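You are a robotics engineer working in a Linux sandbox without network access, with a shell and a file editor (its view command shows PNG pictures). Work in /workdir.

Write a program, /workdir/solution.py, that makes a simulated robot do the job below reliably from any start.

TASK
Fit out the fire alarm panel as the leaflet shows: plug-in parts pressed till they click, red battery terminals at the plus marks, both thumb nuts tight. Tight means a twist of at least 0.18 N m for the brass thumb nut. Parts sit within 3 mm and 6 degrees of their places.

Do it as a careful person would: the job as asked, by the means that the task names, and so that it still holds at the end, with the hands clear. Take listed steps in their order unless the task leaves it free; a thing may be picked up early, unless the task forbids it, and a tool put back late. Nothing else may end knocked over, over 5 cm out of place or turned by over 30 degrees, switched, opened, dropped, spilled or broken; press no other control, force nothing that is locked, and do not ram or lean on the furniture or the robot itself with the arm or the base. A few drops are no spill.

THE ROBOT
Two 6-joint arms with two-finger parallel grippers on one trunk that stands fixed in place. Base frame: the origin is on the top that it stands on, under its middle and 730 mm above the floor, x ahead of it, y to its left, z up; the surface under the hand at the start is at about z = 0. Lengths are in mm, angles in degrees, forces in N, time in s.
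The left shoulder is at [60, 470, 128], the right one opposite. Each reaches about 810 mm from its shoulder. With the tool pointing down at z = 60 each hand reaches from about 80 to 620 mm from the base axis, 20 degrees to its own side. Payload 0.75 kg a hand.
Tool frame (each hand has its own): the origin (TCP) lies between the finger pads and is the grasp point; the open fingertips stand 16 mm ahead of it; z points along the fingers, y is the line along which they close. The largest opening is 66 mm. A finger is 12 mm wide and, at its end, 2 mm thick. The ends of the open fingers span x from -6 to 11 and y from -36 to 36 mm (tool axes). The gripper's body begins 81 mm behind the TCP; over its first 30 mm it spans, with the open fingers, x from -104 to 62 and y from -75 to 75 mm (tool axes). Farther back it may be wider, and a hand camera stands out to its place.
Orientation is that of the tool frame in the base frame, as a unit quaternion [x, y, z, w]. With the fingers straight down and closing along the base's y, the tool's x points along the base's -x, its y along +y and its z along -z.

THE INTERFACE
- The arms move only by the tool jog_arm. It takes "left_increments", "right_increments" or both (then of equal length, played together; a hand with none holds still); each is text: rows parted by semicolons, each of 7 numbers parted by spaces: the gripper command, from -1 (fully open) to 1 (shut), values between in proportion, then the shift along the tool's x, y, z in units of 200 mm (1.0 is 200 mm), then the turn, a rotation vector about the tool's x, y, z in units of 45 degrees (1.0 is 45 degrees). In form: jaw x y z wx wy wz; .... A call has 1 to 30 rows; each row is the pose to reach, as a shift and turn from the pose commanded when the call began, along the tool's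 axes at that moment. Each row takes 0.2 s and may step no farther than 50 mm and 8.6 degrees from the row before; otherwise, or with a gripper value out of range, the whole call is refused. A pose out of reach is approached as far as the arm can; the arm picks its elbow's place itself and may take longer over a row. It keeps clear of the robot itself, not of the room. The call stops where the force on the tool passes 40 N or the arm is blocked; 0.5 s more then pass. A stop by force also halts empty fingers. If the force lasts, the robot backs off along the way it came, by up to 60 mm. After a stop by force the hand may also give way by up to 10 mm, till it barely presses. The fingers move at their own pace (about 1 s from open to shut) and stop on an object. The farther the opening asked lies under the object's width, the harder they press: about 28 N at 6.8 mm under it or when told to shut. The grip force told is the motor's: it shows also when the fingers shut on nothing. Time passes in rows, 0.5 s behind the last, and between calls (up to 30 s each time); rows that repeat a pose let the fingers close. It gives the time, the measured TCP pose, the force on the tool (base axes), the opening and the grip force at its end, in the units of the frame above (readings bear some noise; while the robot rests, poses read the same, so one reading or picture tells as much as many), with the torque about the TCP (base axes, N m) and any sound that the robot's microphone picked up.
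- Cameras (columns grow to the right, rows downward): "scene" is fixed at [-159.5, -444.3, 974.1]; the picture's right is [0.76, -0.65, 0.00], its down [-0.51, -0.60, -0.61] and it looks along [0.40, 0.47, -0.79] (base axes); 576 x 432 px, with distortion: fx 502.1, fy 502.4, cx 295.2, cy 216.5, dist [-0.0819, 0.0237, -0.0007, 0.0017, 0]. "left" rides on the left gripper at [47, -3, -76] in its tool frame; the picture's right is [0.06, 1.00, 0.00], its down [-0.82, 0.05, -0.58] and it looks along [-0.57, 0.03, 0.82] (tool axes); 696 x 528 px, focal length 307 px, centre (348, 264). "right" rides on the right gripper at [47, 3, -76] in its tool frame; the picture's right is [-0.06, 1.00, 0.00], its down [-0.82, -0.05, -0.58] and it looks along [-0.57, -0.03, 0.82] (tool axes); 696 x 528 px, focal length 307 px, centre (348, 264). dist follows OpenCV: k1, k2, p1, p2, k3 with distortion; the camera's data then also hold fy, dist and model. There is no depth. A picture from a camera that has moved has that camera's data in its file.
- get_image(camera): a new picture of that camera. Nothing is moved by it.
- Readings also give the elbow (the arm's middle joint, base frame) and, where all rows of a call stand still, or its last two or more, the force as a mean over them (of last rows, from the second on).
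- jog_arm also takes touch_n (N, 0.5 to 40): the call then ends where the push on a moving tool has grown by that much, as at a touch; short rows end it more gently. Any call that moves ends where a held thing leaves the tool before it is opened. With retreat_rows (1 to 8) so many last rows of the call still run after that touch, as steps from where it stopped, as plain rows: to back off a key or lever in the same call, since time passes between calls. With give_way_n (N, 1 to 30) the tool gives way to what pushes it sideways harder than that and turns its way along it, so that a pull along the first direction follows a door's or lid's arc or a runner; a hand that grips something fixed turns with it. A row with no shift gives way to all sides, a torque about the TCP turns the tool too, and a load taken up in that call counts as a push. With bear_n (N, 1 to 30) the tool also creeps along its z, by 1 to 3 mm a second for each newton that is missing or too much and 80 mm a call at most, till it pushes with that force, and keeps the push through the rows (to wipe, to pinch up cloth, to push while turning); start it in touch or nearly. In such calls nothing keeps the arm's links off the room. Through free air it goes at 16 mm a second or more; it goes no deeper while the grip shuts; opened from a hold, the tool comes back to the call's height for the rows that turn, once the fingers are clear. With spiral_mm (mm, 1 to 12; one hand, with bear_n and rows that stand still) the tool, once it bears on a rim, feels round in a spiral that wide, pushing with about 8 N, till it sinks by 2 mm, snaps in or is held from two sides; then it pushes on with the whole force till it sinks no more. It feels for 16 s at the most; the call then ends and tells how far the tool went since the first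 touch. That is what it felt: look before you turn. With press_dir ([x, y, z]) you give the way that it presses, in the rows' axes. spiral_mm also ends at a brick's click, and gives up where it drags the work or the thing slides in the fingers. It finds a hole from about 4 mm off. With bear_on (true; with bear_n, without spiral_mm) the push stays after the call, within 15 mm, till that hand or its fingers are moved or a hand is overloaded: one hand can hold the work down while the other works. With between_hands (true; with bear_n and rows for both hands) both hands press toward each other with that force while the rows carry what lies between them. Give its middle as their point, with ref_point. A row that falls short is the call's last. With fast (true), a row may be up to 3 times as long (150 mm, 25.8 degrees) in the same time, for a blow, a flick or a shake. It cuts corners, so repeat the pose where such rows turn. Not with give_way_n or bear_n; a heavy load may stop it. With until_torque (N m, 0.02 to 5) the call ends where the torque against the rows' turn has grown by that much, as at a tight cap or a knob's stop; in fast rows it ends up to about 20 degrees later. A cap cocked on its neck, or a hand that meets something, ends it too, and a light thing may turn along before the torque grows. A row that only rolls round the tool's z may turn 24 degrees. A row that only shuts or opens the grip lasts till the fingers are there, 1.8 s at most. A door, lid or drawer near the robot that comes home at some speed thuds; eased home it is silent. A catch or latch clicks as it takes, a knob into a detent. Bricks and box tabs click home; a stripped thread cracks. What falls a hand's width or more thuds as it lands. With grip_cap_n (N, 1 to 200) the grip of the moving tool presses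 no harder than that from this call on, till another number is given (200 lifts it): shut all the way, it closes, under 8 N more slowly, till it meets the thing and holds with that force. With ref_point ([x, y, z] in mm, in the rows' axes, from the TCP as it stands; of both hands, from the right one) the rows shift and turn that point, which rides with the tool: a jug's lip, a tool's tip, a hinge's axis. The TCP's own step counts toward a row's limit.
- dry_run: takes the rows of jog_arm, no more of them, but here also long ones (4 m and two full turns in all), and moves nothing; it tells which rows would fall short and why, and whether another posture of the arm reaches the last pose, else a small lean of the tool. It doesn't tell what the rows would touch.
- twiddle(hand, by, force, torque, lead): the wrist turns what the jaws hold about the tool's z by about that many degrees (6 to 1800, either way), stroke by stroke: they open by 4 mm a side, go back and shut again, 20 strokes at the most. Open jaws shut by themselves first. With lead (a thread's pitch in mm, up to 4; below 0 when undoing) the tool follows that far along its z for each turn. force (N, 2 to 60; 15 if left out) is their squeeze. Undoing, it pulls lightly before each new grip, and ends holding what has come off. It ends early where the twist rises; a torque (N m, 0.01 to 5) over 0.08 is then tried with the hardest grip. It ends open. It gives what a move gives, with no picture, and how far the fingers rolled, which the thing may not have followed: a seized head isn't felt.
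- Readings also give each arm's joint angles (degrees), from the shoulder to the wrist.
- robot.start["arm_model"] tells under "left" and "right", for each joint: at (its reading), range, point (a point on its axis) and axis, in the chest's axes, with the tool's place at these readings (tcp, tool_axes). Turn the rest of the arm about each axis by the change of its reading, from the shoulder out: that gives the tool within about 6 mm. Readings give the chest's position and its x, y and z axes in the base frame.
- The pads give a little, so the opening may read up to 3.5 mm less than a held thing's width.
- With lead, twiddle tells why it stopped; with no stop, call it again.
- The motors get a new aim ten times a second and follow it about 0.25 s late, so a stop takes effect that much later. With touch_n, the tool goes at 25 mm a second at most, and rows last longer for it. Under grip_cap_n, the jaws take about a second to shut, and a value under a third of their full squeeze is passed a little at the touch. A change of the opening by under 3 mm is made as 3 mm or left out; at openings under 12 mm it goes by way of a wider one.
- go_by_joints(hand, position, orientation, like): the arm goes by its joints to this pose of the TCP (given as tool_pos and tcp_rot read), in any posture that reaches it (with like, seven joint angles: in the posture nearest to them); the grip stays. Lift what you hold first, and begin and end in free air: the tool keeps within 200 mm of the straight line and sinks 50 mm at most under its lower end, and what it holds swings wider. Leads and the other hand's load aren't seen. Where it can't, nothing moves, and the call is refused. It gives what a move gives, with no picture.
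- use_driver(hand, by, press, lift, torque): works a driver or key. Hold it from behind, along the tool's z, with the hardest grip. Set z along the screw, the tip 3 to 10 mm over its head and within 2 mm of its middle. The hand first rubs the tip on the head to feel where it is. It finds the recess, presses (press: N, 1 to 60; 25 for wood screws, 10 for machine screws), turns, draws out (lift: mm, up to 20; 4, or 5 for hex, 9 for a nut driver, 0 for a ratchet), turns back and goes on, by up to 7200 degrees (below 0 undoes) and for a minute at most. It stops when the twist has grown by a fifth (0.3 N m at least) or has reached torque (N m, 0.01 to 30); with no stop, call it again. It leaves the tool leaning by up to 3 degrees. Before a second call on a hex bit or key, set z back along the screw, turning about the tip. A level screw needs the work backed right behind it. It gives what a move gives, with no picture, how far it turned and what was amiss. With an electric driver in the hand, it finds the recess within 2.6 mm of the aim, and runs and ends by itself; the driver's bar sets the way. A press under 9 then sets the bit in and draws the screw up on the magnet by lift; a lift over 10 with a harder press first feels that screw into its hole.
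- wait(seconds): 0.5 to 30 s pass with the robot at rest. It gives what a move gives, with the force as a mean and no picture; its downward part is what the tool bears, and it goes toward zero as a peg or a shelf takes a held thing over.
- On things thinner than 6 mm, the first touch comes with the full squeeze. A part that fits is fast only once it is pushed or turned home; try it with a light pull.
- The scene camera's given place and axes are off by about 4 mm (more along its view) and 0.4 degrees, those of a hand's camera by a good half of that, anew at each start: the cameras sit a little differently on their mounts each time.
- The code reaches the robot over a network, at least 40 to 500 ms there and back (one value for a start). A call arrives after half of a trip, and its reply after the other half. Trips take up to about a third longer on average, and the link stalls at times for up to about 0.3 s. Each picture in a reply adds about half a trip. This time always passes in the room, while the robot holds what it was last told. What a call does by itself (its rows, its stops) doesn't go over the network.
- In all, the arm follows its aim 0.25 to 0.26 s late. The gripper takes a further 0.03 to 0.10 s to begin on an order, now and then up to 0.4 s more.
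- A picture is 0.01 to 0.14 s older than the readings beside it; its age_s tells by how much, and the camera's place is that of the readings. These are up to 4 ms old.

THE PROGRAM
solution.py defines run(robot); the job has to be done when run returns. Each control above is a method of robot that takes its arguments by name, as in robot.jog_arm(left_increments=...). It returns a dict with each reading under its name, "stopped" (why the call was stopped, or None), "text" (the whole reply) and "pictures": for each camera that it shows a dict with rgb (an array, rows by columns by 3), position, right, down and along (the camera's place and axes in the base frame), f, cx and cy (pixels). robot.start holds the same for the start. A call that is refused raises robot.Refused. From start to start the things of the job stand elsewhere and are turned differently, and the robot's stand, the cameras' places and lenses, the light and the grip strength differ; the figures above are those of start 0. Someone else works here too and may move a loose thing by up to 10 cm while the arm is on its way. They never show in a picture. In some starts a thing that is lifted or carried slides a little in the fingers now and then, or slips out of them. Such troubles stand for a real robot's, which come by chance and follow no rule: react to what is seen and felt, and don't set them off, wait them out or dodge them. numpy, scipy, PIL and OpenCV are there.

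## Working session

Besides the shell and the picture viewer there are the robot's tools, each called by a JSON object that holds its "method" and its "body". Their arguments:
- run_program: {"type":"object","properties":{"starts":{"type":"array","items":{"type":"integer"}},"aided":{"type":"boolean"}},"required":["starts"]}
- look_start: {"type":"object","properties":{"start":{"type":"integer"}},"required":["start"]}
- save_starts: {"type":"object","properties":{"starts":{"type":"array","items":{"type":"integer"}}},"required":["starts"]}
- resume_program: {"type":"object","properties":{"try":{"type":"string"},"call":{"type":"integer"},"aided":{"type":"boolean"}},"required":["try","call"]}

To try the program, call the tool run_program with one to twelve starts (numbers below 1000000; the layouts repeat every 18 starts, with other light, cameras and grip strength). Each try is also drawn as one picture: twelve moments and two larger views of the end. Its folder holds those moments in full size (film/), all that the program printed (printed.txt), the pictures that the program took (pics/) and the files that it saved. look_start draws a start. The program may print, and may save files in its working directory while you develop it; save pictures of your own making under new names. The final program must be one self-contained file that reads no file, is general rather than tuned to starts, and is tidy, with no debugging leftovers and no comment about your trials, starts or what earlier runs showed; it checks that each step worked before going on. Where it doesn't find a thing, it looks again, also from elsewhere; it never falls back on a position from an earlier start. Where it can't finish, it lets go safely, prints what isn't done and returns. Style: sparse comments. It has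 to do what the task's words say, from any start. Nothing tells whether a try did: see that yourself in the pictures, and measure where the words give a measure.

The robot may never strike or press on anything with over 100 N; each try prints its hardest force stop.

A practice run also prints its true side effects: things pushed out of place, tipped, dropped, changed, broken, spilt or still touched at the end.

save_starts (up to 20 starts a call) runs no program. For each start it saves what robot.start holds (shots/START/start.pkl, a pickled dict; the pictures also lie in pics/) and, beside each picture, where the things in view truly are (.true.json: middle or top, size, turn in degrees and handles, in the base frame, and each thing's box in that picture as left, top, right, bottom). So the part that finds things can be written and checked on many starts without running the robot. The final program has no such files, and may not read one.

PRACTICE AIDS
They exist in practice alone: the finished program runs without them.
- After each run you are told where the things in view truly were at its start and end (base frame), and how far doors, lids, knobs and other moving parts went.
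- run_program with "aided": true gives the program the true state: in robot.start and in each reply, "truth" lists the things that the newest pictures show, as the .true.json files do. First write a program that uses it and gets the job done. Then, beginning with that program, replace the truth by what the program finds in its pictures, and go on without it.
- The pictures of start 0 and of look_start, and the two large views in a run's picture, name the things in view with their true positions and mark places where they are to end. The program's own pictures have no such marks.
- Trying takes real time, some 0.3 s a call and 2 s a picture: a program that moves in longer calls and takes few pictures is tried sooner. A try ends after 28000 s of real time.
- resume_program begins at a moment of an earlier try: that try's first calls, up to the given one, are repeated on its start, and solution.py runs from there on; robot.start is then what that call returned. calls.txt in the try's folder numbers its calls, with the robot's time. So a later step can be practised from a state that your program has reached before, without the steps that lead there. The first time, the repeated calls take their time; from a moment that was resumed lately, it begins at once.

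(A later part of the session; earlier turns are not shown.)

```bash
cd /workdir && cat src/00_geometry.py src/10_things.py
```

```text
"""Fits out the fire alarm panel. Lengths in mm, angles in degrees, poses as 4x4 matrices."""
import collections
import copy
import functools
import itertools
import os, pickle  # DBG

import cv2
import numpy as np
from scipy.spatial.transform import Rotation

np.set_printoptions(suppress=True, linewidth=200, precision=2)  # DBG
DBG = dict(file=None, pics=[], time=0.0, calls=0)  # DBG
def log(*a):  # DBG
    if DBG['file']: print('%.0f/%d' % (DBG['time'], DBG['calls']), *a, file=DBG['file'], flush=True)  # DBG


class Trouble(Exception):
    """A step went wrong and has to be tried again."""


# ---------------------------------------------------------------- geometry

def pose(axes=np.eye(3), place=(0, 0, 0)):
    T = np.eye(4)
    T[:3, :3], T[:3, 3] = axes, place
    return T


def shift(x=0.0, y=0.0, z=0.0):
    return pose(place=(x, y, z))


def turn(axis, angle):
    i, j = {'x': (1, 2), 'y': (2, 0), 'z': (0, 1)}[axis]
    T = np.eye(4)
    T[i, i] = T[j, j] = np.cos(np.radians(angle))
    T[j, i] = np.sin(np.radians(angle))
    T[i, j] = -T[j, i]
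    return T


def inv(T):
    return pose(T[:3, :3].T, -T[:3, :3].T @ T[:3, 3])


def carry(T, points):
    return np.asarray(points, float) @ T[:3, :3].T + T[:3, 3]


def nudge(T, twist):
    """Shifts a pose and turns it about its own origin, both in the outer axes."""
    return pose(Rotation.from_rotvec(twist[3:], degrees=True).as_matrix() @ T[:3, :3], T[:3, 3] + twist[:3])


def offset(A, B):
    """The twist that nudges B into A."""
    return np.r_[A[:3, 3] - B[:3, 3], Rotation.from_matrix(A[:3, :3] @ B[:3, :3].T).as_rotvec(degrees=True)]


def size(v):
    return float(np.linalg.norm(v))


def unit(v):
    return v / (np.linalg.norm(v, axis=-1, keepdims=True) + 1e-12)


def heading(v):
    return float(np.degrees(np.arctan2(v[1], v[0])))


def wrap(angle, period=360):
    return (angle + period / 2) % period - period / 2


DOWN = turn('y', 180)


def pointing(place, yaw=0.0, lean=0.0):
    """A tool pose, fingers down; the camera faces along yaw, and lean swings the fingers that way."""
    return shift(*place) @ turn('z', yaw) @ turn('y', -lean) @ DOWN


def rectangle(x, y, a, b):
    return np.array([x, y]) + np.array([[-a, -b], [a, -b], [a, b], [-a, b]]) / 2


def circle(x, y, diameter, sides=16):
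    a = np.arange(sides) * 2 * np.pi / sides
    return np.array([x, y]) + np.c_[np.cos(a), np.sin(a)] * diameter / 2


class Solid:
    """A convex body between two rings of corners."""

    def __init__(self, low, high, colour):
        self.low, self.high, self.colour = low, high, colour
        self.corners = np.r_[low, high]
        cap = np.cross(high[1] - high[0], high[2] - high[1])
        normals = unit(np.r_[np.cross(np.roll(low, -1, 0) - low, high - low), [cap, cap]])
        anchors = np.r_[low, high[:1], low[:1]]
        self.normals = normals * np.sign(((anchors - self.corners.mean(0)) * normals).sum(1))[:, None]
        self.levels = (self.normals * anchors).sum(1)
        self.edges = np.stack([np.r_[high, low, low], np.r_[np.roll(high, -1, 0), np.roll(low, -1, 0), high]], 1)

    def moved(self, T):
        return Solid(carry(T, self.low), carry(T, self.high), self.colour)

    def depth(self, points):
        """How far points lie inside (negative outside)."""
        return (self.levels - points @ self.normals.T).min(-1)


def prism(outline, z0, z1, colour=(0, 0, 0)):
    ones = np.ones(len(outline))
    return Solid(np.c_[outline, z0 * ones], np.c_[outline, z1 * ones], colour)


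def frame(x, y, a, b, wall, z0, z1, colour):
    sides = [rectangle(x + s * (a + wall) / 2, y, wall, b + 2 * wall) for s in (-1, 1)]
    sides += [rectangle(x, y + s * (b + wall) / 2, a, wall) for s in (-1, 1)]
    return [prism(side, z0, z1, colour) for side in sides]


def ring(x, y, inner, outer, z0, z1, colour, sides=12):
    a, b = circle(x, y, inner, sides), circle(x, y, outer, sides)
    return [prism(np.array([a[i - 1], b[i - 1], b[i], a[i]]), z0, z1, colour) for i in range(sides)]


# ---------------------------------------------------------------- the panel and the hand
# The work frame is the panel's: origin on the table under its middle, x toward the plus marks, z up.

TABLE = np.array([130.0, 130.0, 130.0])
BLACK, CLEAR = (30, 30, 30), (108, 115, 122)
FLOOR_TOP, BOARD_TOP, BLOCK_TOP, RIM_TOP, STUD_TOP = 4.1, 9.8, 15.3, 21.8, 74.0
SOCKET_DEPTH, FOOT, BATTERY_TOP, BAR_THICKNESS = 5.5, 6.25, 52.0, 9.7
ZONES = {'blue': (12, (50, 82, 149)), 'green': (52, (52, 121, 66)),
         'yellow': (92, (187, 147, 42)), 'red': (132, (159, 50, 47))}
FUSES = {'brown': (74, (106, 68, 49)), 'orange': (102, (187, 92, 40)), 'purple': (130, (92, 58, 134))}
RELAYS, BAYS, STUDS = (28, -13), (-80, -125), (-50, -155)


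def panel_solids():
    solids = [prism(rectangle(0, 0, 194, 324), 0, FLOOR_TOP, (150, 145, 130)),
              prism(rectangle(0, 60, 179.6, 187.8), FLOOR_TOP, BOARD_TOP, (45, 90, 55)),
              prism(rectangle(-58, 102, 32.8, 78.6), BOARD_TOP, BLOCK_TOP, (52, 48, 50))]
    solids += frame(0, 0, 193.8, 323.8, 3.1, 0, RIM_TOP, (175, 170, 155))
    solids += ring(12, -20, 14.5, 21.7, BOARD_TOP, BLOCK_TOP, (180, 180, 175))
    for y, colour in ZONES.values():
        solids += frame(55, y, 43.7, 15.7, 2.4, BOARD_TOP, BLOCK_TOP, colour)
        solids += frame(-2, y, 12.7, 18.7, 2.3, BOARD_TOP, BLOCK_TOP, BLACK)
    for y, colour in FUSES.values():
        solids += frame(-58, y, 20.6, 10.6, 2.4, BLOCK_TOP, BLOCK_TOP + SOCKET_DEPTH, colour)
    for y in RELAYS:
        solids += frame(-58, y, 25.7, 18.7, 2.3, BOARD_TOP, BLOCK_TOP, BLACK)
    for y in BAYS:
        solids += frame(0, y, 98.6, 25.7, 2.8, FLOOR_TOP, BLOCK_TOP, BLACK)
        solids += [prism(rectangle(x, y, 17.7, 17.7), FLOOR_TOP, FLOOR_TOP + 0.1, colour)
                   for x, colour in ((68, (150, 40, 35)), (-68, (40, 40, 40)))]
    return solids


class Kind:
    """A sort of loose part. Its own frame: origin in the middle of its underside, x along it, z up."""

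    def __init__(self, name, extent, solids, count=1, light=(0.55, 1.25), sheen=75, tolerance=5, foot=0.0):
        self.name, self.extent, self.count, self.light, self.sheen = name, np.array(extent, float), count, light, sheen
        self.solids, self.foot, self.round = solids, foot, extent[0] == extent[1]
        self.centre, self.tolerance = np.array([0, 0, extent[2] / 2]), tolerance

    def alike(self, T):
        """The poses that look the same as this one."""
        return [T @ turn('z', a) for a in range(0, 360, 30 if self.round else 360 if self is BATTERY else 180)]

    def resting(self, up):
        """Its pose on the table at the origin when its own direction `up` points upward."""
        R = {(0, 0, 1): np.eye(4), (0, 0, -1): turn('x', 180), (0, 1, 0): turn('x', 90), (0, -1, 0): turn('x', -90),
             (1, 0, 0): turn('y', -90), (-1, 0, 0): turn('y', 90)}[up]
        return shift(z=abs(self.extent @ up) / 2) @ R @ shift(*-self.centre)


def plug_in(name, a, b, h, colour, count=1, dots=(), **look):
    """Edges are rounded off, so a part looks a little smaller than it is."""
    if a == b:
        body, foot = circle(0, 0, a - 0.4, 20), circle(0, 0, 13.8, 20)
    else:
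        body, foot = rectangle(0, 0, a - 0.3, b - 0.5), rectangle(0, 0, a - 3.4, b - 3.1)
    solids = [prism(body, FOOT, h - 0.3, colour), prism(foot, 0.1, FOOT, (40, 40, 40))]
    solids += [prism(circle(x, 0, 6.4, 12), h - 0.3, h - 0.1, shade) for x, shade in dots]
    return Kind(name, (a, b, h), solids, count, foot=FOOT, **look)


PLUG = plug_in('terminal plug', 21, 15, 21, (72, 143, 87), 4, [(x, (135, 135, 138)) for x in (-5, 5)])
FUSE = {name: plug_in(name + ' fuse', 23, 12, 21, colour) for name, (_, colour) in FUSES.items()}
BUZZER = plug_in('buzzer', 22, 22, 26, (42, 42, 42), 1, [(0, (170, 138, 58))], light=(0.4, 1.7), sheen=5)
RELAY = plug_in('relay', 28, 21, 36, (177, 175, 169), 2, light=(0.8, 1.45), sheen=5, tolerance=9)
MODULE = {name: plug_in(name + ' zone module', 46, 18, 40, colour) for name, (_, colour) in ZONES.items()}
COVER = Kind('fuse cover', (84, 38, 31), [prism(rectangle(0, 0, 83.5, 37.5), 0, 30.5, CLEAR)])
BATTERY = Kind('battery', (97, 24, BATTERY_TOP),
               [prism(rectangle(0, 0, 96.4, 23.6), 0, BATTERY_TOP, (82, 82, 86))]
               + [prism(rectangle(x, 0, 16.3, 18), BATTERY_TOP, BATTERY_TOP + 0.2, colour)
                  for x, colour in ((37, (160, 52, 49)), (-37, (45, 45, 45)))], 2, (0.7, 1.35), 5)
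BAR = Kind('clamp bar', (123, 18, BAR_THICKNESS),
           [prism(rectangle(0, 0, 122.4, 17.8), 0, 9.5, (156, 54, 51))]
           + [prism(circle(x, 0, 7.2, 12), -0.05, 9.55, (75, 30, 28)) for x in (-52.5, 52.5)])
NUT = Kind('thumb nut', (26, 26, 18),
           [prism(circle(0, 0, 26.2, 20), 4.5, 17.7, (140, 110, 33)), prism(circle(0, 0, 6.6, 12), 0, 17.75, (40, 30, 15))],
           2, (0.5, 2.2), tolerance=8)
KINDS = [PLUG, *FUSE.values(), *MODULE.values(), NUT, BAR, RELAY, BATTERY, BUZZER, COVER]

UPRIGHT = (0, 0, 1)

# The job in the leaflet's order: a kind and its place.
SEATS = ([(PLUG, shift(-2, y, BOARD_TOP) @ turn('z', 90)) for y, _ in ZONES.values()]
         + [(FUSE[name], shift(-58, y, BLOCK_TOP)) for name, (y, _) in FUSES.items()]
         + [(BUZZER, shift(12, -20, BOARD_TOP))]
         + [(RELAY, shift(-58, y, BOARD_TOP)) for y in RELAYS[::-1]]
         + [(MODULE[name], shift(55, y, BOARD_TOP)) for name, (y, _) in ZONES.items()]
         + [(COVER, shift(-58, 102, BOARD_TOP) @ turn('z', 90))]
         + [(BATTERY, shift(0, y, FLOOR_TOP)) for y in BAYS]
         + [(BAR, shift(0, np.mean(STUDS), FLOOR_TOP + BATTERY_TOP) @ turn('z', 90))]
         + [(NUT, shift(0, y, FLOOR_TOP + BATTERY_TOP + BAR_THICKNESS)) for y in STUDS])


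class Thing:
    def __init__(self, kind, T, quality=1.0, distance=1e3):
        self.kind, self.pose, self.quality, self.distance = kind, T, quality, distance
        self.fitted, self.misses = False, 0

    @property
    def centre(self):
        return carry(self.pose, self.kind.centre)

    @property
    def up(self):
        axis = int(np.abs(self.pose[2, :3]).argmax())
        return tuple(int(np.sign(self.pose[2, axis])) * (i == axis) for i in range(3))

    def lay(self, T):
        """Takes the pose on the table that is nearest to this one."""
        self.pose = T
        rest = self.kind.resting(self.up)
        self.pose = shift(*self.centre[:2]) @ turn('z', heading((T @ inv(rest))[:3, 0])) @ rest
        return self

    def solids(self):
        return [solid.moved(self.pose) for solid in self.kind.solids]

    def box(self):
        half = self.kind.extent / 2
        return self.pose @ shift(*self.kind.centre), half, half[0] * self.kind.round


# A finger's cross-sections along the tool's z: z, x from, x to, inner face, outer face.
FINGER = [(16, -2.8, 7.4, 0.2, 1.9), (-14, -13.7, 12.6, 3.3, 16.9), (-33, -27, 24, 5, 24), (-52, -26, 24, 7, 25)]
TIP = np.array([2.3, 0.0, 16.0])


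def finger_solids(gap, pieces=3):
    solids = []
    for side in (-1, 1):
        rings = [np.array([[x, side * (gap / 2 + y), z] for x, y in ((x0, y0), (x1, y0), (x1, y1), (x0, y1))], float)
                 for z, x0, x1, y0, y1 in FINGER]
        solids += [Solid(rings[i], rings[i + 1], BLACK) for i in range(pieces)]
    return solids
```

```bash
cd /workdir && cat src/30_arm.py
```

```text
# ---------------------------------------------------------------- the arms

UPPER_ARM, ELBOW_CRANK, FOREARM, HAND, REACH = 305.85, 11.23, 300.0, 199.7, 603.0
JOINT_LOW = np.array([-120, -95, 19, -100, 12, -171.0])
JOINT_HIGH = np.array([120, 67, 153, 100, 123, 171.0])
STIFFNESS = np.array([2.0, 5.2, 4.2, 1.0, 2.2, 0.5])  # N m per degree
HEAVY = np.array([False, True, True, False, False, False])
STILL = np.zeros(6)
FULL_GRIP, LIGHT_GRIP, BACK_OFF, LIFT = 200, 12, 42, 22


def gravity_load(q):
    """Roughly how hard gravity turns each joint."""
    forearm = turn('y', q[1] + q[2])
    wrist = forearm @ turn('z', q[3])
    moment = np.cross((wrist @ turn('y', q[4]))[:3, 2], [0, 0, -1])
    elbow = forearm[0, 2] + 0.15 * moment[1]
    shoulder = elbow + 1.3 * np.sin(np.radians(q[1] + ELBOW_CRANK))
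    return np.array([0, shoulder, elbow, moment @ forearm[:3, 2], moment @ wrist[:3, 1], 0])


def slopes(function, q):
    """The twist of a pose for a degree at each joint."""
    T = function(q)
    return np.array([offset(function(q + step), T) for step in np.eye(6) * 0.01]).T * 100


class Arm:
    """One arm. Joint vectors are as read; `errors` (offsets, flex, camera mount) turn them into true poses.

    The joints stick: `slack` tells for each, from -1 to 1, to which side of its play it was last driven.
    """

    def __init__(self, robot, side):
        self.robot, self.side, self.sign = robot, side, -1 if side == 'left' else 1
        model = robot.start['arm_model'][side]
        self.shoulder = np.round(robot.start['chest position']) + model['point'][1]
        self.errors, self.base = np.zeros(16), np.eye(4)
        self.slack, self.opening, self.clicked = np.zeros(6), 66.0, False
        self.read(robot.start)
        self.anchor()
        picture = robot.start['pictures'][side]
        axes = Rotation.from_matrix(np.array([picture['right'], picture['down'], picture['along']]).T).as_matrix()
        camera = pose(axes, picture['position'])
        self.stated_mount = inv(self.forward(self.q)) @ camera
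        self.tint = View(picture, camera, self.stated_mount, self.gap).table_tint()

    def read(self, reply):
        side, weights = self.side, 1 / np.r_[[0.15] * 3, [0.035] * 3]
        DBG['time'] = reply['time_s']; DBG['calls'] += 1; DBG['grip'] = reply[side + '_gripper_force']  # DBG
        stated = pose(Rotation.from_quat(reply[side + '_tcp_rot']).as_matrix(), reply[side + '_tool_pos'])
        angles = np.delete(reply[side + '_joint angles'], 2)
        J, miss = slopes(self.forward, angles) * weights[:, None], offset(stated, self.forward(angles)) * weights
        self.q = angles + np.linalg.solve(J.T @ J + np.eye(6) / 0.03 ** 2, J.T @ miss)
        self.gap, self.force = reply[side + '_finger_gap'], self.base[:3, :3] @ reply[side + '_contact_force']
        self.twist = float(reply[side + '_ft_torque'] @ -stated[:3, 2])
        self.text, self.stopped = reply['text'], reply['stopped']
        self.clicked |= 'snap' in self.text
        if 'heard' in self.text or 'short' in self.text: log('   TEXT', [l for l in self.text.split('\n') if 'heard' in l or 'short' in l])  # DBG
        return reply

    def elbow(self, q):
        return shift(*self.shoulder) @ turn('z', self.sign * q[0]) @ turn('y', q[1] + ELBOW_CRANK) @ shift(z=UPPER_ARM)

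    def forward(self, q):
        wrist = self.elbow(q) @ turn('y', q[2] - ELBOW_CRANK) @ shift(z=FOREARM) @ turn('z', self.sign * q[3])
        return wrist @ turn('y', q[4]) @ turn('z', self.sign * q[5]) @ shift(z=HAND)

    def inverse(self, T):
        w = T[:3, 3] - HAND * T[:3, 2] - self.shoulder
        reach = np.clip(size(w), 10, UPPER_ARM + FOREARM - 1e-6)
        bend = np.degrees(np.arccos((reach ** 2 - UPPER_ARM ** 2 - FOREARM ** 2) / (2 * UPPER_ARM * FOREARM)))
        lift = np.degrees(np.arctan2(size(w[:2]), w[2])
                          - np.arccos((reach ** 2 + UPPER_ARM ** 2 - FOREARM ** 2) / (2 * reach * UPPER_ARM)))
        M = (turn('z', heading(w)) @ turn('y', lift + bend)).T[:3, :3] @ T[:3, :3]
        return np.array([self.sign * heading(w), lift - ELBOW_CRANK, bend + ELBOW_CRANK, self.sign * heading(M[:, 2]),
                         np.degrees(np.arccos(np.clip(M[2, 2], -1, 1))), self.sign * heading([-M[2, 0], M[2, 1]])])

    @staticmethod
    def bend(q, errors):
        return errors[:6] + np.r_[0, errors[6:10], 0] * gravity_load(q)

    def tool(self, q=None):
        q = self.q if q is None else q
        return self.base @ self.forward(q + self.bend(q, self.errors))

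    def mount(self):
        return nudge(self.stated_mount, self.errors[10:])

    def aim(self, T):
        q = self.inverse(inv(self.base) @ T)
        return q - self.bend(q - self.errors[:6], self.errors)

    def reachable(self, T):
        """The pose, leaning just so far that the wrist is within reach."""
        ray = T[:3, 3] - carry(self.base, self.shoulder)
        allowed = np.arccos(np.clip((size(ray) ** 2 + HAND ** 2 - REACH ** 2) / (2 * size(ray) * HAND), -1, 1))
        excess = np.degrees(np.arccos(np.clip(unit(ray) @ T[:3, 2], -1, 1)) - allowed)
        return nudge(T, np.r_[0, 0, 0, excess * unit(np.cross(T[:3, 2], ray))]) if excess > 0 else T

    def margin(self, T):
        """Degrees left to the nearest joint limit at this pose."""
        q = self.aim(T)
        return float(min((q - JOINT_LOW).min(), (JOINT_HIGH - q).min()))

    def rest_pose(self):
        return self.base @ pointing((260, -self.sign * 440, 210))

    def viewing(self, target, distance, yaw, lean, row=200):
        """The tool pose that shows the target in the middle of that row of the picture."""
        T = pointing((0, 0, 0), yaw, lean)
        camera = T @ self.mount()
        return shift(*(target - carry(camera, distance * unit(np.array([0, (row - 264) / 307, 1]))))) @ T

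    def look(self):
        reply = self.robot.get_image(camera=self.side)
        picture = reply['pictures'][self.side]
        DBG['calls'] += 1; DBG['keys'] = list(reply)  # DBG
        view = View(picture, self.tool() @ self.mount(), self.mount(), self.gap)
        view.arm, view.q = self, self.q
        view.balance(self.tint)
        view.index = len(DBG['pics']); DBG['pics'].append(dict(pic={k: v for k, v in picture.items() if k != 'rgb'}, side=self.side, q=self.q, gap=self.gap, camera=view.camera, mount=view.mount, base=self.base, tint=self.tint, truth=reply.get('truth'), time=DBG['time'], call=DBG['calls']))  # DBG
        return view

    def command(self, q, slack):
        """The pose to ask for so that the joints, which sag and stick, come to rest at q."""
        load = gravity_load(q)[1]
        sag = np.array([0, 0.65 * load - 0.5, 0, 0, 0, 0])
        friction = np.array([0.14, 0.4 + 0.13 * abs(load), 0.4, 0.17, 0.2, 0.2])
        return self.forward(q - sag + friction * slack)

    def give(self, q, force):
        """How far the joints yield when the fingertips push with that force."""
        return np.degrees(slopes(lambda q: self.tool(q) @ shift(*TIP), q)[:3].T / 1000) @ force / STIFFNESS

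    def fine(self, q, point=shift(*TIP)):
        """Joint steps that take a point a millimetre along x and y, sparing the heavy joints, and straight down."""
        J, side = slopes(lambda q: self.tool(q) @ point, q), np.zeros((6, 3))
        side[[0, 4, 5]] = np.linalg.inv(J[np.ix_([0, 1, 5], [0, 4, 5])])
        down = -J[2] / STIFFNESS * HEAVY
        down -= side @ (J @ down)[[0, 1, 5]]
        return side[:, :2], down / -(J[2] @ down)

    def anchor(self):
        """Takes the present pose, which has to be in free air, as the outcome of the standing command."""
        self.aimed, self.ordered = self.q, self.command(self.q, self.slack)

    def jog(self, rows, **options):
        jaw = np.clip(1 - self.opening / 33, -1, 1)
        text = '; '.join(' '.join('%.5f' % v for v in (jaw, *row[:3] / 200, *row[3:] / 45)) for row in rows)
        try:
            self.read(self.robot.jog_arm(**{self.side + '_increments': text}, **options))
        except self.robot.Refused as refusal:
            raise Trouble('a move of the %s arm was refused: %s' % (self.side, refusal))
        self.ordered = self.ordered @ nudge(np.eye(4), rows[-1])
        if self.stopped or 'now the measured one' in self.text:
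            self.aimed, self.ordered = self.q, self.forward(self.q)
        if 'spiral_mm' in options: log('   TEXT', [l for l in self.text.split('\n') if not l.startswith(('left_', 'right_', 'chest', 'time', 'stops so')) and 'joints allow' not in l])  # DBG
        if DBG['time'] > DBG.get('limit', 1e9): raise SystemExit('time limit')  # DBG
        if self.stopped and ('left the tool' in self.stopped or not {'bear_n', 'until_torque'} & set(options)):
            log('   stopped:', self.stopped)  # DBG
            raise Trouble('the %s arm was %s' % (self.side, self.stopped))

    def steer(self, steps):
        """Goes through joint vectors, each with its slack and with a further turn that makes the joints push."""
        poses = [self.ordered]
        for q, slack, push in steps:
            start = poses[-1]
            change = offset(self.command(q + push, slack), start)
            count = int(max(size(change[:3]) / 48, size(change[3:]) / 8.3)) + 1
            poses += [nudge(start, change * k / count) for k in range(1, count + 1)]
        self.aimed, self.slack, _ = steps[-1]
        while len(poses) > 1:
            rows = [offset(inv(poses[0]) @ T, np.eye(4)) for T in poses[1:31]]
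            rows = list(itertools.takewhile(lambda row: size(row[3:]) < 170, rows))
            self.ordered = poses[0]
            self.jog(rows)
            poses = [self.ordered] + poses[len(rows) + 1:]

    def between(self, start, goal, step):
        change = offset(self.forward(goal), self.forward(start))
        count = int(max(size(change[:3]) / step, size(change[3:]) / 6.5, np.abs(goal - start).max() / 6.5)) + 1
        return [start + (goal - start) * k / count for k in range(1, count + 1)]

    def traced(self, path):
        """Steps through these joint vectors, with the slack that each move takes up."""
        steps = [(self.aimed, self.slack, 0)]
        for q in path:
            steps.append((q, np.clip(steps[-1][1] + (q - steps[-1][0]) / 0.08, -1, 1), 0))
        return steps[1:]

    def follow(self, stations, step=30.0):
        """Moves through joint vectors in free air."""
        legs = zip([self.aimed, *stations], stations)
        self.steer(self.traced([q for a, b in legs for q in self.between(a, b, step)]))
        self.anchor()

    def straight(self, *goals, step=12.0):
        path = []
        for start, goal in zip([self.tool(self.aimed), *goals], goals):
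            change = offset(goal, start)
            count = int(max(size(change[:3]) / step, size(change[3:]) / 6)) + 1
            path += [self.aim(self.reachable(nudge(start, change * k / count))) for k in range(1, count + 1)]
        return path

    def slide(self, *goals, step=12.0):
        """Moves the tool in straight lines through these poses."""
        self.follow(self.straight(*goals, step=step))

    def settle(self, goal, within, tries=3, by=()):
        """Comes down to the pose, each time from the same side of the joints' play; returns what is left over."""
        q = self.aim(self.reachable(goal))
        down = self.fine(q)[1]
        above = q - 3 * down - np.where(down < 0, -0.17, 0.17)
        lead = self.straight(*by, self.tool(above))[:-1]
        for _ in range(tries):
            self.follow([*lead, above, above, q])
            miss, lead = offset(self.tool(q) @ shift(*TIP), self.tool() @ shift(*TIP)), []
            log('      settle', miss)  # DBG
            if size(miss * [1, 1, 0.5, 0.5, 0.5, 1]) < within:
                break
        return miss

    def push(self, force):
        """Pushes straight down with about this force, and not sideways."""
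        before, start = self.ordered, self.inverse(self.ordered)
        change = self.give(self.q, self.force - [0, 0, force])
        count = int(max(abs(self.force[2] - force) / 3, size(offset(self.forward(start + change), before)[:3]) / 4)) + 1
        self.jog([offset(inv(before) @ self.forward(start + change * (k + 1) / count), np.eye(4)) for k in range(count)])
        self.aimed, self.slack = self.q, np.zeros(6)

    def ease(self):
        self.push(0)
        self.anchor()

    def bear(self, force, rows, **options):
        """Goes down till it bears on something, and keeps bearing through the rows."""
        self.jog(rows, bear_n=force, press_dir=[float(v) for v in -self.tool()[2, :3]], **options)
        self.aimed, self.slack, self.ordered = self.q, np.zeros(6), self.forward(self.q)

    @property
    def roll(self):
        return self.sign * self.q[5]

    def rolling(self, angle, step=23.0):
        """Rows that turn the hand about its own axis till the wrist stands at that angle."""
        count = int(abs(angle - self.roll) / step) + 1
        return [np.r_[STILL[:5], (angle - self.roll) * (k + 1) / count] for k in range(count)]

    def set_jaws(self, opening, **options):
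        self.opening = opening
        self.jog([STILL], **options)

    def holds(self, width):
        return self.opening == 0 and self.gap > width - 5

    def let_go(self, opening):
        self.set_jaws(opening)
        self.slide(self.tool(self.aimed) @ shift(z=-BACK_OFF))


class Calibration:
    """Finds where the panel stands and the arms' errors from the hand cameras' views of panel and fingers."""

    ARM_SPREAD = np.r_[2, 1.5, 1.5, 4, 2, 2, [0.4] * 4, 2.5, 2.5, 4, [0.3] * 3]
    SPREAD = np.r_[60, 60, 2.5, 10, ARM_SPREAD, ARM_SPREAD]
    NOISE = np.r_[[0.45] * 3, [0.1] * 3]

    def __init__(self, arms):
        self.arms, self.sightings, self.mounts = arms, [], {}
        self.start_at(np.zeros(3), 0)

    def start_at(self, place, yaw):
        self.guess = np.r_[place[:2], 0, yaw, np.zeros(32)]
        self.values, self.covariance = self.guess.copy(), np.diag(self.SPREAD ** 2)
        self.publish()

    def columns(self, arm):
        return np.r_[0:4, np.arange(16) + 4 + 16 * self.arms.index(arm)]

    @staticmethod
    def base(values):
        return inv(shift(*values[:3]) @ turn('z', values[3]))

    def publish(self):
        for arm in self.arms:
            arm.base, arm.errors = self.base(self.values), self.values[self.columns(arm)[4:]]

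    def camera(self, arm, q, own):
        return self.base(own) @ arm.forward(q + arm.bend(q, own[4:])) @ nudge(arm.stated_mount, own[14:])

    def linearised(self, arm, q):
        own = self.values[self.columns(arm)]
        camera, J = self.camera(arm, q, own), np.zeros((6, len(self.values)))
        for column, step in zip(self.columns(arm), np.eye(len(own)) * 0.01):
            J[:, column] = offset(self.camera(arm, q, own + step), camera) / 0.01
        return camera, J

    @staticmethod
    def lever(camera):
        """Turns a twist about the camera into the same motion about the work frame's origin."""
        L = np.eye(6)
        L[:3, 3:] = np.radians(np.cross(camera[:3, 3], np.eye(3)).T)
        return L

    def spread(self, view):
        """The covariance of the panel's apparent pose in this view."""
        camera, J = self.linearised(view.arm, view.q)
        L = self.lever(camera)
        return L @ (J @ self.covariance @ J.T + np.diag(self.NOISE ** 2)) @ L.T

    def add_panel(self, view, fit):
        camera = inv(fit.pose) @ view.camera
        L = self.lever(view.camera)
        noise = np.linalg.inv(L.T @ fit.information @ L + 1e-4 * np.eye(6)) + np.diag(self.NOISE ** 2)
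        self.sightings.append([view.arm, view.q, camera, np.linalg.inv(noise), None])
        self.solve()

    def add_fingers(self, arm, place):
        self.mounts[arm] = place - arm.stated_mount[:3, 3]
        self.solve()

    def solve(self):
        for _ in range(2):
            H = np.diag(self.SPREAD ** -2.0)
            wish = H @ self.guess
            for arm, place in self.mounts.items():
                columns, weight = self.columns(arm)[14:17], np.array([0.5, 0.3, 0.5]) ** -2
                H[columns, columns] += weight
                wish[columns] += weight * place
            for sighting in self.sightings:
                arm, q, seen, weight, linear = sighting
                if linear is None or np.abs(linear[0] - self.values).max() > 0.5:
                    camera, J = self.linearised(arm, q)
                    linear = sighting[4] = self.values, J, offset(seen, camera) + J @ self.values
                H += linear[1].T @ weight @ linear[1]
                wish += linear[1].T @ weight @ linear[2]
            self.covariance = np.linalg.inv(H)
            self.values = self.covariance @ wish
        self.publish()
```

```bash
cd /workdir && cat src/40_world.py src/50_plan.py
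```

```text
# ---------------------------------------------------------------- what stands where

WORK_AREA = np.array([[-440, -456], [340, 560]])
LEAFLET_WIDTH, LEAFLET_HEIGHT, LEAFLET_LEAN = 420, 297, 30


def block(x0, x1, y0, y1, top):
    return shift((x0 + x1) / 2, (y0 + y1) / 2), np.array([(x1 - x0) / 2, (y1 - y0) / 2, top]), 0


def post(place, radius, top):
    return shift(*place[:2]), np.array([radius, radius, top]), radius


def solid_of(box, colour=BLACK):
    T, half, rounding = box
    outline = circle(0, 0, 2 * half[0], 10) if rounding else rectangle(0, 0, *2 * half[:2])
    return prism(outline, -half[2] * (T[2, 3] > 0), half[2], colour).moved(T)


def corners_of(box, scale=1.0):
    return carry(box[0], np.array(list(itertools.product((-1, 1), repeat=3))) * box[1] * scale)


class Space:
    """Obstacles: boxes, each a pose, three half lengths and the radius of its edges along z."""

    def __init__(self, boxes):
        poses, self.halves, self.radii = map(np.array, zip(*boxes))
        self.axes, self.places = poses[:, :3, :3], poses[:, None, :3, 3]

    def distances(self, points, chosen=slice(None)):
        over = np.abs((points - self.places[chosen]) @ self.axes[chosen]) - self.halves[chosen, None]
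        radii = self.radii[chosen, None]
        flat = np.hypot(np.maximum(over[..., 0] + radii, 0), np.maximum(over[..., 1] + radii, 0)) - radii
        return np.hypot(np.maximum(flat, 0), np.maximum(over[..., 2], 0))

    def clearance(self, points):
        """Each point's distance from the nearest obstacle, at least where that is under 60 mm."""
        middle = points.mean(0, keepdims=True)
        near = self.distances(middle)[:, 0] < np.linalg.norm(points - middle, axis=1).max() + 60
        return self.distances(points, near).min(0, initial=200)


def find_leaflet(views):
    """The pose of the leaflet's foot, from its pale outline in several views."""
    t, lean = np.linspace(0.04, 0.96, 14), np.radians(LEAFLET_LEAN)
    slope, across = np.array([np.sin(lean), 0, np.cos(lean)]), np.array([0, 1.0, 0])
    outline = np.r_[np.outer(t - 0.5, across) * LEAFLET_WIDTH,
                    np.vstack([np.outer(t, slope) * LEAFLET_HEIGHT + side * across * LEAFLET_WIDTH / 2 for side in (-1, 1)])]
    inward = np.repeat([slope, across, -across], len(t), 0)
    pictures = [cv2.GaussianBlur(view.image @ np.float32([2.3, 0.3, -1.6]), (0, 0), 1.5) for view in views]
    for view, picture in zip(views, pictures):
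        picture[~view.free | view.covered([solid_of(block(-100, 100, -165, 165, RIM_TOP))], 2)] = np.nan
    best = np.array([148.0, 0.0, 0.0])
    for spans, steps, width in (((48, 120, 12), (6, 8, 3), 6), ((8, 10, 3), (2, 2, 0.75), 3)):
        tries = best + np.array(list(itertools.product(*(np.arange(-a, a + 0.1, b) for a, b in zip(spans, steps)))))
        tries = tries[tries[:, 0] - 165 * np.abs(np.radians(tries[:, 2])) > 92]
        poses = np.array([shift(x, y) @ turn('z', yaw) for x, y, yaw in tries])
        inner, outer = ((outline + side * width * inward) @ poses[:, :3, :3].transpose(0, 2, 1) + poses[:, None, :3, 3]
                        for side in (1, -1))
        scores = 0
        for view, picture in zip(views, pictures):
            step = view.sample(view.project(inner), picture) - view.sample(view.project(outer), picture)
            scores += np.nansum(np.clip(step[..., 0], -30, 30) * view.shows(inner), 1)
        best = tries[scores.argmax()]
    log('leaflet', best, scores.max())  # DBG
    return shift(*best[:2]) @ turn('z', best[2])


class World:
    def __init__(self, arms, leaflet):
        self.arms, self.things = arms, []
        self.panel = panel_solids()
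        face = leaflet @ turn('y', LEAFLET_LEAN) @ shift(30, 0, LEAFLET_HEIGHT / 2)
        self.leaflet = face, np.array([31, LEAFLET_WIDTH / 2 + 2, LEAFLET_HEIGHT / 2]), 0
        behind = leaflet @ shift(160), np.array([90, LEAFLET_WIDTH / 2, 110]), 0
        self.stands = [post(arms[0].base[:3, 3], radius, top) for radius, top in ((52, 50), (40, 900))]
        for arm in arms:
            self.stands += [post(carry(arm.base, arm.shoulder), radius, top) for radius, top in ((104, 22), (72, 200))]
        (_, y0), (x1, y1) = WORK_AREA
        beyond = [block(x1, 900, -900, 900, 900), block(-900, x1, y1 + 30, 900, 130),
                  block(-170, x1, -900, y0, 88), block(125, x1, -900, y0 - 10, 300)]
        tray = [block(-100, 100, -165, 165, BLOCK_TOP), block(-74, -42, 63, 141, BLOCK_TOP + SOCKET_DEPTH)]
        tray += [block(x - 2, x + 2, -165, 165, RIM_TOP) for x in (-98.5, 98.5)]
        tray += [block(-100, 100, y - 2, y + 2, RIM_TOP) for y in (-163.5, 163.5)]
        self.studs = [post((0, y), 3, STUD_TOP) for y in STUDS]
        self.fixed = [self.leaflet, behind, *self.stands, *beyond, *tray, *self.studs]
        lugs = [block(-13, 13, y - 12, y + 12, 2) for y in (-174, 174)]
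        self.backdrop = [solid_of(box, (175, 170, 160)) for box in (self.leaflet, behind, *lugs)]
        self.backdrop += map(solid_of, self.stands)

    def loose(self, kind=None):
        return [thing for thing in self.things if not thing.fitted and kind in (None, thing.kind)]

    def missing(self):
        return [kind for kind in KINDS if sum(thing.kind is kind for thing in self.things) < kind.count]

    def solids(self, but=None):
        return self.panel + self.backdrop + [s for thing in self.things if thing is not but for s in thing.solids()]

    def space(self, arm, but=None):
        other = self.arms[1 - self.arms.index(arm)]
        idle = other.rest_pose() @ shift(-25, 0, -100), np.array([95, 80, 120]), 0
        return Space([*self.fixed, idle, *(thing.box() for thing in self.things if thing is not but)])

    def ground(self, view):
        """The pixels that should show the bare table."""
        pixels = np.stack(np.meshgrid(np.arange(0, view.width, 4), np.arange(0, view.height, 4)), -1)
        places = view.at_height(pixels + 1.5, 10)[..., :2]
        inside = ((places > WORK_AREA[0]) & (places < WORK_AREA[1])).all(-1).astype(np.uint8)
        inside = cv2.resize(inside, (view.width, view.height), interpolation=cv2.INTER_NEAREST) > 0
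        return inside & view.free & ~view.covered(self.solids(), 3)

    def take_in(self, view, but=None):
        """Follows the known loose parts in a view, and adds those that are new."""
        for thing in sorted(self.loose(), key=lambda thing: size(thing.centre - view.eye)):
            distance, solids = size(thing.centre - view.eye), self.solids(thing)
            if thing is but or distance > 380 or view.shows(corners_of(thing.box(), 0.8)).mean() < 0.6:
                continue
            seen = locate(view, thing.kind, [thing.pose], 9, solids)
            if seen:
                thing.misses = 0
                if seen.quality / distance > 0.8 * thing.quality / thing.distance or size(seen.centre - thing.centre) > 8:
                    thing.lay(seen.pose)
                    thing.quality, thing.distance = seen.quality, distance
            elif view.sees(corners_of(thing.box()), solids).all():
                log('   missed', thing.kind.name, thing.centre, np.array(DBG['last'][:4]))  # DBG
                thing.misses += 1
                if thing.misses > 1:
                    self.things.remove(thing)
        ground, solids = self.ground(view), self.solids()
        if not ground.any():
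            return
        found = [search(view, kind, place, solids) for kind in KINDS for place in blobs(view, kind, ground)]
        for thing in sorted(filter(None, found), key=lambda thing: -thing.quality):
            self.add(thing.lay(thing.pose))

    def add(self, thing):
        """Takes a find as real unless something better known stands in its place."""
        def overlaps(a, b):
            return Space([b]).clearance(np.r_[corners_of(a, 0.5), [a[0][:3, 3]]]).min() == 0

        rivals = [other for other in self.things if overlaps(thing.box(), other.box()) or overlaps(other.box(), thing.box())]
        if thing.quality > 0.4 and all(not other.fitted and other.quality < 0.85 * thing.quality for other in rivals) \
                and not any(overlaps(thing.box(), box) for box in (self.leaflet, *self.stands)):
            log('   new', thing.kind.name, thing.centre, thing.up, '%.2f' % thing.quality, [o.kind.name for o in rivals])  # DBG
            self.things = [other for other in self.things if other not in rivals] + [thing]


# ---------------------------------------------------------------- choosing grips and ways

WIDEST = 54
Plan = collections.namedtuple('Plan', 'cost arm grip width opening goal final')


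def hand_outline(gap):
    """Points on the hand, in its own frame, and the room that each one needs."""
    sections, points = np.array(FINGER[::-1], float).T, []
    for z in (16, 12, 7, 1, -6, -14, -23, -33, -43, -52, -66):
        x0, x1, y0, y1 = (np.interp(z, sections[0], column) for column in sections[1:])
        points += [(x, side * (gap / 2 + y), z) for x in np.linspace(x0, x1, 4) for y in (y0, y1) for side in (-1, 1)]
    points += itertools.product((-38, -4, 30), np.linspace(-75, 75, 7), (-81, -100))
    camera = (54, -70), (42, -76), (62, -82), (55, -110), (-60, -84), (-83, -88), (-106, -92), (-118, -115), (-70, -130)
    points += [(x, y, z) for x, z in camera for y in (-25, 0, 25)]
    points += [(x, y, z) for x, y in circle(0, 0, 80, 8) for z in (-135, -175, -215)]
    points = np.array(points, float)
    return points, 1.5 + 0.06 * (TIP[2] - points[:, 2])


class Sweep:
    """The room round an arm with its fingers at some gap, and perhaps with a load."""

    def __init__(self, arm, space, gap, load=None, extra=0.0, care=1.0):
        self.arm, self.space = arm, space
        self.points, self.needs = hand_outline(gap)
        if load is not None:
            counts = np.ceil(load[1] / 6).astype(int) + 1
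            grid = carry(load[0], list(itertools.product(*map(np.linspace, -load[1], load[1], counts))))
            self.points, self.needs = np.r_[self.points, grid], np.r_[self.needs, np.full(len(grid), 3.0)]
        self.needs = care * self.needs + extra

    def room(self, q):
        """The least ratio of room to need; under 1 is too tight."""
        T = self.arm.tool(q)
        points = carry(T, self.points)
        forearm = np.linspace(carry(T, (0, 0, -HAND)), (self.arm.base @ self.arm.elbow(q))[:3, 3], 7)[:-2]
        return min((np.minimum(self.space.clearance(points), points[:, 2]) / self.needs).min(),
                   self.space.clearance(forearm).min() / 45)

    def cost(self, T):
        """How awkward it is to work at this tool pose, to back off from it and to lift; None where it can't be done."""
        arm = self.arm
        margin, room = arm.margin(T), 9.0
        if margin < 0 or min(arm.margin(arm.reachable(P)) for P in (T @ shift(z=-BACK_OFF), shift(z=LIFT) @ T)) < 0:
            return None
        for share in (0, 0.3, 0.6, 1):
            room = min(room, self.room(arm.aim(arm.reachable(T @ shift(z=-share * BACK_OFF)))))
            if room < 1:
                return None
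        return max(0, 1 - margin / 14) + max(0, 1 - (room - 1) / 0.8)

    def raised(self, T, height, back=0):
        T = self.arm.reachable(shift(-back, 0, max(height - T[2, 3], 0)) @ T)
        return np.clip(self.arm.aim(T), JOINT_LOW, JOINT_HIGH)

    def tightest(self, stations, ends, enough):
        """The least room along a way, against what can be asked so near its ends; gives up below `enough`."""
        least = 1.0
        for q in (q for a, b in zip(stations, stations[1:]) for q in self.arm.between(a, b, 18)):
            asked = min(1, *(room + size(self.arm.tool(q)[:2, 3] - place) / 100 for place, room in ends))
            least = min(least, (max(self.room(q), 0) + 0.05) / (asked + 0.05))
            if least <= enough:
                break
        return least

    def way(self, goal):
        """Joint vectors that lead up, across and down to the goal, no higher than need be."""
        arm, start, end = self.arm, self.arm.tool(), self.raised(goal, 0)
        ends = [(arm.tool(q)[:2, 3], 0.85 * max(self.room(q), 0)) for q in (arm.q, end)]
        options = itertools.product((0, 70, 90, 110, 135, 160, 200, 250, 310), (0, 70, -70, 140))
        best, across = 0.5, None
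        for height, back in sorted(options, key=lambda option: option[0] + abs(option[1])):
            a, b = self.raised(start, height), self.raised(goal, height)
            stations = [a, self.raised(arm.tool((a + b) / 2), height, back), b] if back else [a, b]
            room = self.tightest([arm.q, *stations, end], ends, best)
            if room > best:
                best, across = room, stations
                DBG['way'] = (height, back, round(room, 2))  # DBG
            if best == 1:
                break
        if not across:
            raise Trouble('there is no clear way for the %s arm' % arm.side)
        log('   way', *DBG['way'])  # DBG
        path = arm.between(arm.q, across[0], 18) + [q for a, b in zip(across, across[1:]) for q in arm.between(a, b, 29)]
        return path + across[-1:] + arm.between(across[-1], end, 14)


def next_up(kind, up):
    """The side to turn upward next, by a quarter turn about an axis that the fingers can span."""
    if up[2] == 0 and abs(np.cross(up, UPRIGHT) @ kind.extent) <= WIDEST:
        return UPRIGHT
    return (0, 1, 0) if up[2] and kind.extent[0] <= WIDEST else (1, 0, 0)


def grip_at(tip, across, direction, on_axis=False):
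    axes = np.array([np.cross(across, direction), across, direction]).T
    return pose(axes, tip - axes @ (TIP * [not on_axis, 1, 1]))


def turning_grips(kind, up, new_up):
    """Grips that slant so far that the hand clears the table before and after a quarter turn."""
    up, new_up = np.array(up), np.array(new_up)
    across = np.cross(up, new_up)
    for tilt, cost in ((38, 0), (35, 0.3), (41, 0.3), (32, 0.8)):
        direction = -up * np.cos(np.radians(tilt)) - new_up * np.sin(np.radians(tilt))
        tip = kind.centre + [0, 0, kind.foot / 2] + 5 * direction
        for axis, least in ((up, 2.6 + 5.1 * np.sin(np.radians(tilt))), (new_up, 7.0)):
            tip = tip + axis * max(0, least - (tip - kind.centre) @ axis - abs(kind.extent @ axis) / 2)
        yield cost, grip_at(tip, across, direction), abs(kind.extent @ across)


def level_grips(kind, up):
    """Grips from above."""
    up = np.array(up)
    height = abs(kind.extent @ up)
    for across in np.r_[np.eye(3), -np.eye(3)]:
        width, along = abs(kind.extent @ across), np.cross(across, up)
        if across @ up or width > WIDEST or kind.round and across[0] and up[2]:
            continue
        length = abs(kind.extent @ along)
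        slides = (0, 12, -12, 20, -20, 27, -27) if length > 90 else (0,)
        for lean, slide, share in itertools.product((0, 10, -10, 20, -20, 30, -30), slides, (1, 0.65)):
            direction = -up * np.cos(np.radians(lean)) + along * np.sin(np.radians(lean))
            depth = min(max(0.6 * height, 12), 20, height - 2.6 - 5.1 * abs(direction @ along) - 1.3 * kind.foot * up[2]) * share
            tip = kind.centre + up * (height / 2 - depth) + along * slide + (direction @ along) * along * depth / 2
            if up[2] == 0 and across[2] == 0:
                tip[2] += kind.foot / 2
            cost = (lean / 15) ** 2 + abs(slide) / 15 + 2 * (1 - share) + 0.4 * (width > length) + (across[2] != 0)
            if depth > 5 and (share == 1 or depth > 7.5):
                yield cost, grip_at(tip, across, direction, kind is NUT), width


class Planner:
    """Finds the next move of a part: into its place, or to a spot on the table from where that gets easier."""

    def __init__(self, world, thing, seat, avoid=(), care=1.0):
        self.world, self.thing, self.kind, self.avoid, self.care = world, thing, thing.kind, avoid, care
        self.spaces = {arm: world.space(arm, thing) for arm in world.arms}
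        self.sweeps, self.reserved = {}, []
        self.endings = self.ways_in(self.kind.alike(seat))

    def cost(self, arm, gap, T):
        if (arm, gap) not in self.sweeps:
            self.sweeps[arm, gap] = Sweep(arm, self.spaces[arm], gap, care=self.care)
        return self.sweeps[arm, gap].cost(T)

    def ways_in(self, seats):
        plans = []
        for cost, grip, width in sorted(level_grips(self.kind, UPRIGHT), key=lambda option: option[0]):
            if plans and cost > min(plans)[0] + 1.5 or self.kind is NUT and grip[2, 2] > -0.999:
                continue
            for arm, seat in itertools.product(self.world.arms, seats):
                more = self.cost(arm, width + 5, seat @ grip)
                if more is not None:
                    facing = 0.002 * abs(arm.sign * arm.aim(seat @ grip)[5] + 140 * (self.kind is NUT)) + 1e-6 * len(plans)
                    plans.append(Plan(cost + more + facing, arm, grip, width, None, seat, True))
        return [plan for plan in sorted(plans) if plan.cost < min(plans).cost + 2][:16]

    def picks(self, T, plans):
        """Those plans that can start with the part at this pose, with the cost of that added."""
        spins = range(0, 360, 30) if self.kind.round and abs(T[2, 2]) > 0.9 else (0,)
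        for plan, spin in itertools.product(plans, spins):
            grip = turn('z', spin) @ plan.grip
            for slack, penalty in ((14, 0), (8, 0.6)):
                opening = min(plan.width + slack, 66)
                more = self.cost(plan.arm, opening, T @ grip)
                if more is not None:
                    more += penalty + 0.001 * abs(plan.arm.aim(T @ grip)[5])
                    more += 3 * sum(arm is plan.arm and size(P[:3] - (T @ grip)[:3]) < 6 and size(P[:3, :3] - (T @ grip)[:3, :3]) < 0.3
                                    for arm, P in self.avoid)
                    goal = None if plan.goal is None else plan.goal @ turn('z', -spin)
                    yield plan._replace(cost=plan.cost + more, grip=grip, opening=opening, goal=goal)
                    break

    def starts(self, grips):
        return [Plan(cost + 0.5 * (arm is not self.endings[0].arm), arm, grip, width, None, None, False)
                for cost, grip, width in grips for arm in self.world.arms]

    def onward(self, T):
        """The cost of the next pick if the part stood like this, or None."""
        up = Thing(self.kind, T).up
        plans = self.endings[:6] if up == UPRIGHT else self.starts(list(turning_grips(self.kind, up, next_up(self.kind, up)))[:1])
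        plan = next(self.picks(T, plans), None)
        return plan and plan.cost - (self.endings[0].cost if up == UPRIGHT else 0)

    def spots(self):
        """Free places on the table, the handiest first."""
        (x0, y0), (_, y1) = WORK_AREA
        grid = np.array(list(itertools.product(np.arange(x0 + 120, 140, 25.0), np.arange(y0 + 70, y1 - 90, 25.0), [5.0])))
        grid = np.r_[[[*self.thing.centre[:2], 5]], grid]
        free = Space([*self.world.fixed, *self.reserved, block(-100, 100, -186, 186, 10),
                      *(thing.box() for thing in self.world.things if thing is not self.thing)]).distances(grid).min(0)
        free -= max(size(self.kind.extent[:2]), size(self.kind.extent[::2]) * (self.thing.up != UPRIGHT)) / 2
        costs = (np.linalg.norm(grid - self.thing.centre, axis=1) / 250 + np.maximum(0, 45 - free) / 25
                 + np.linalg.norm(grid - self.endings[0].goal[:3, 3], axis=1) / 500)
        return [(costs[i], grid[i]) for i in np.argsort(costs) if free[i] > 14]

    def move(self, grips, new_up):
        picks = sorted(self.picks(self.thing.pose, self.starts(grips)), key=lambda plan: plan.cost)
        picks = [plan for arm in self.world.arms for plan in [plan for plan in picks if plan.arm is arm][:3]]
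        best = Plan(np.inf, *[None] * 6)
        for cost, spot in self.spots() if picks else ():
            if cost + min(plan.cost for plan in picks) > best.cost - 0.5:
                break
            for yaw in range(0, 360, 20):
                goal = shift(*spot[:2]) @ turn('z', yaw) @ self.kind.resting(new_up)
                onward = self.onward(goal) if any(plan.arm.margin(goal @ plan.grip) > 0 for plan in picks) else None
                for plan in picks if onward is not None else ():
                    swing = size(plan.arm.aim(goal @ plan.grip) - plan.arm.aim(self.thing.pose @ plan.grip))
                    total = cost + plan.cost + onward + swing / 500
                    more = self.cost(plan.arm, plan.opening, goal @ plan.grip) if total < best.cost else None
                    if more is not None and total + more < best.cost:
                        best = plan._replace(cost=total + more, goal=goal)
        return best if best.arm else None

    def clear_away(self, place):
        """A move that takes the part well away from that place."""
        self.reserved = [post(place, 80, 10)]
        return self.move(list(level_grips(self.kind, self.thing.up)), self.thing.up) if self.endings else None

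    def plan(self):
        kind, up = self.kind, self.thing.up
        if not self.endings:
            return None
        if up == UPRIGHT:
            plan = min(self.picks(self.thing.pose, self.endings), key=lambda plan: plan.cost, default=None)
            good = plan and plan.cost < self.endings[0].cost + 2.8
        else:
            plan = self.move(list(turning_grips(kind, up, next_up(kind, up))), next_up(kind, up))
            good = plan and plan.cost < 5.5
        return plan if good else self.move(list(level_grips(kind, up)), up) or plan
```

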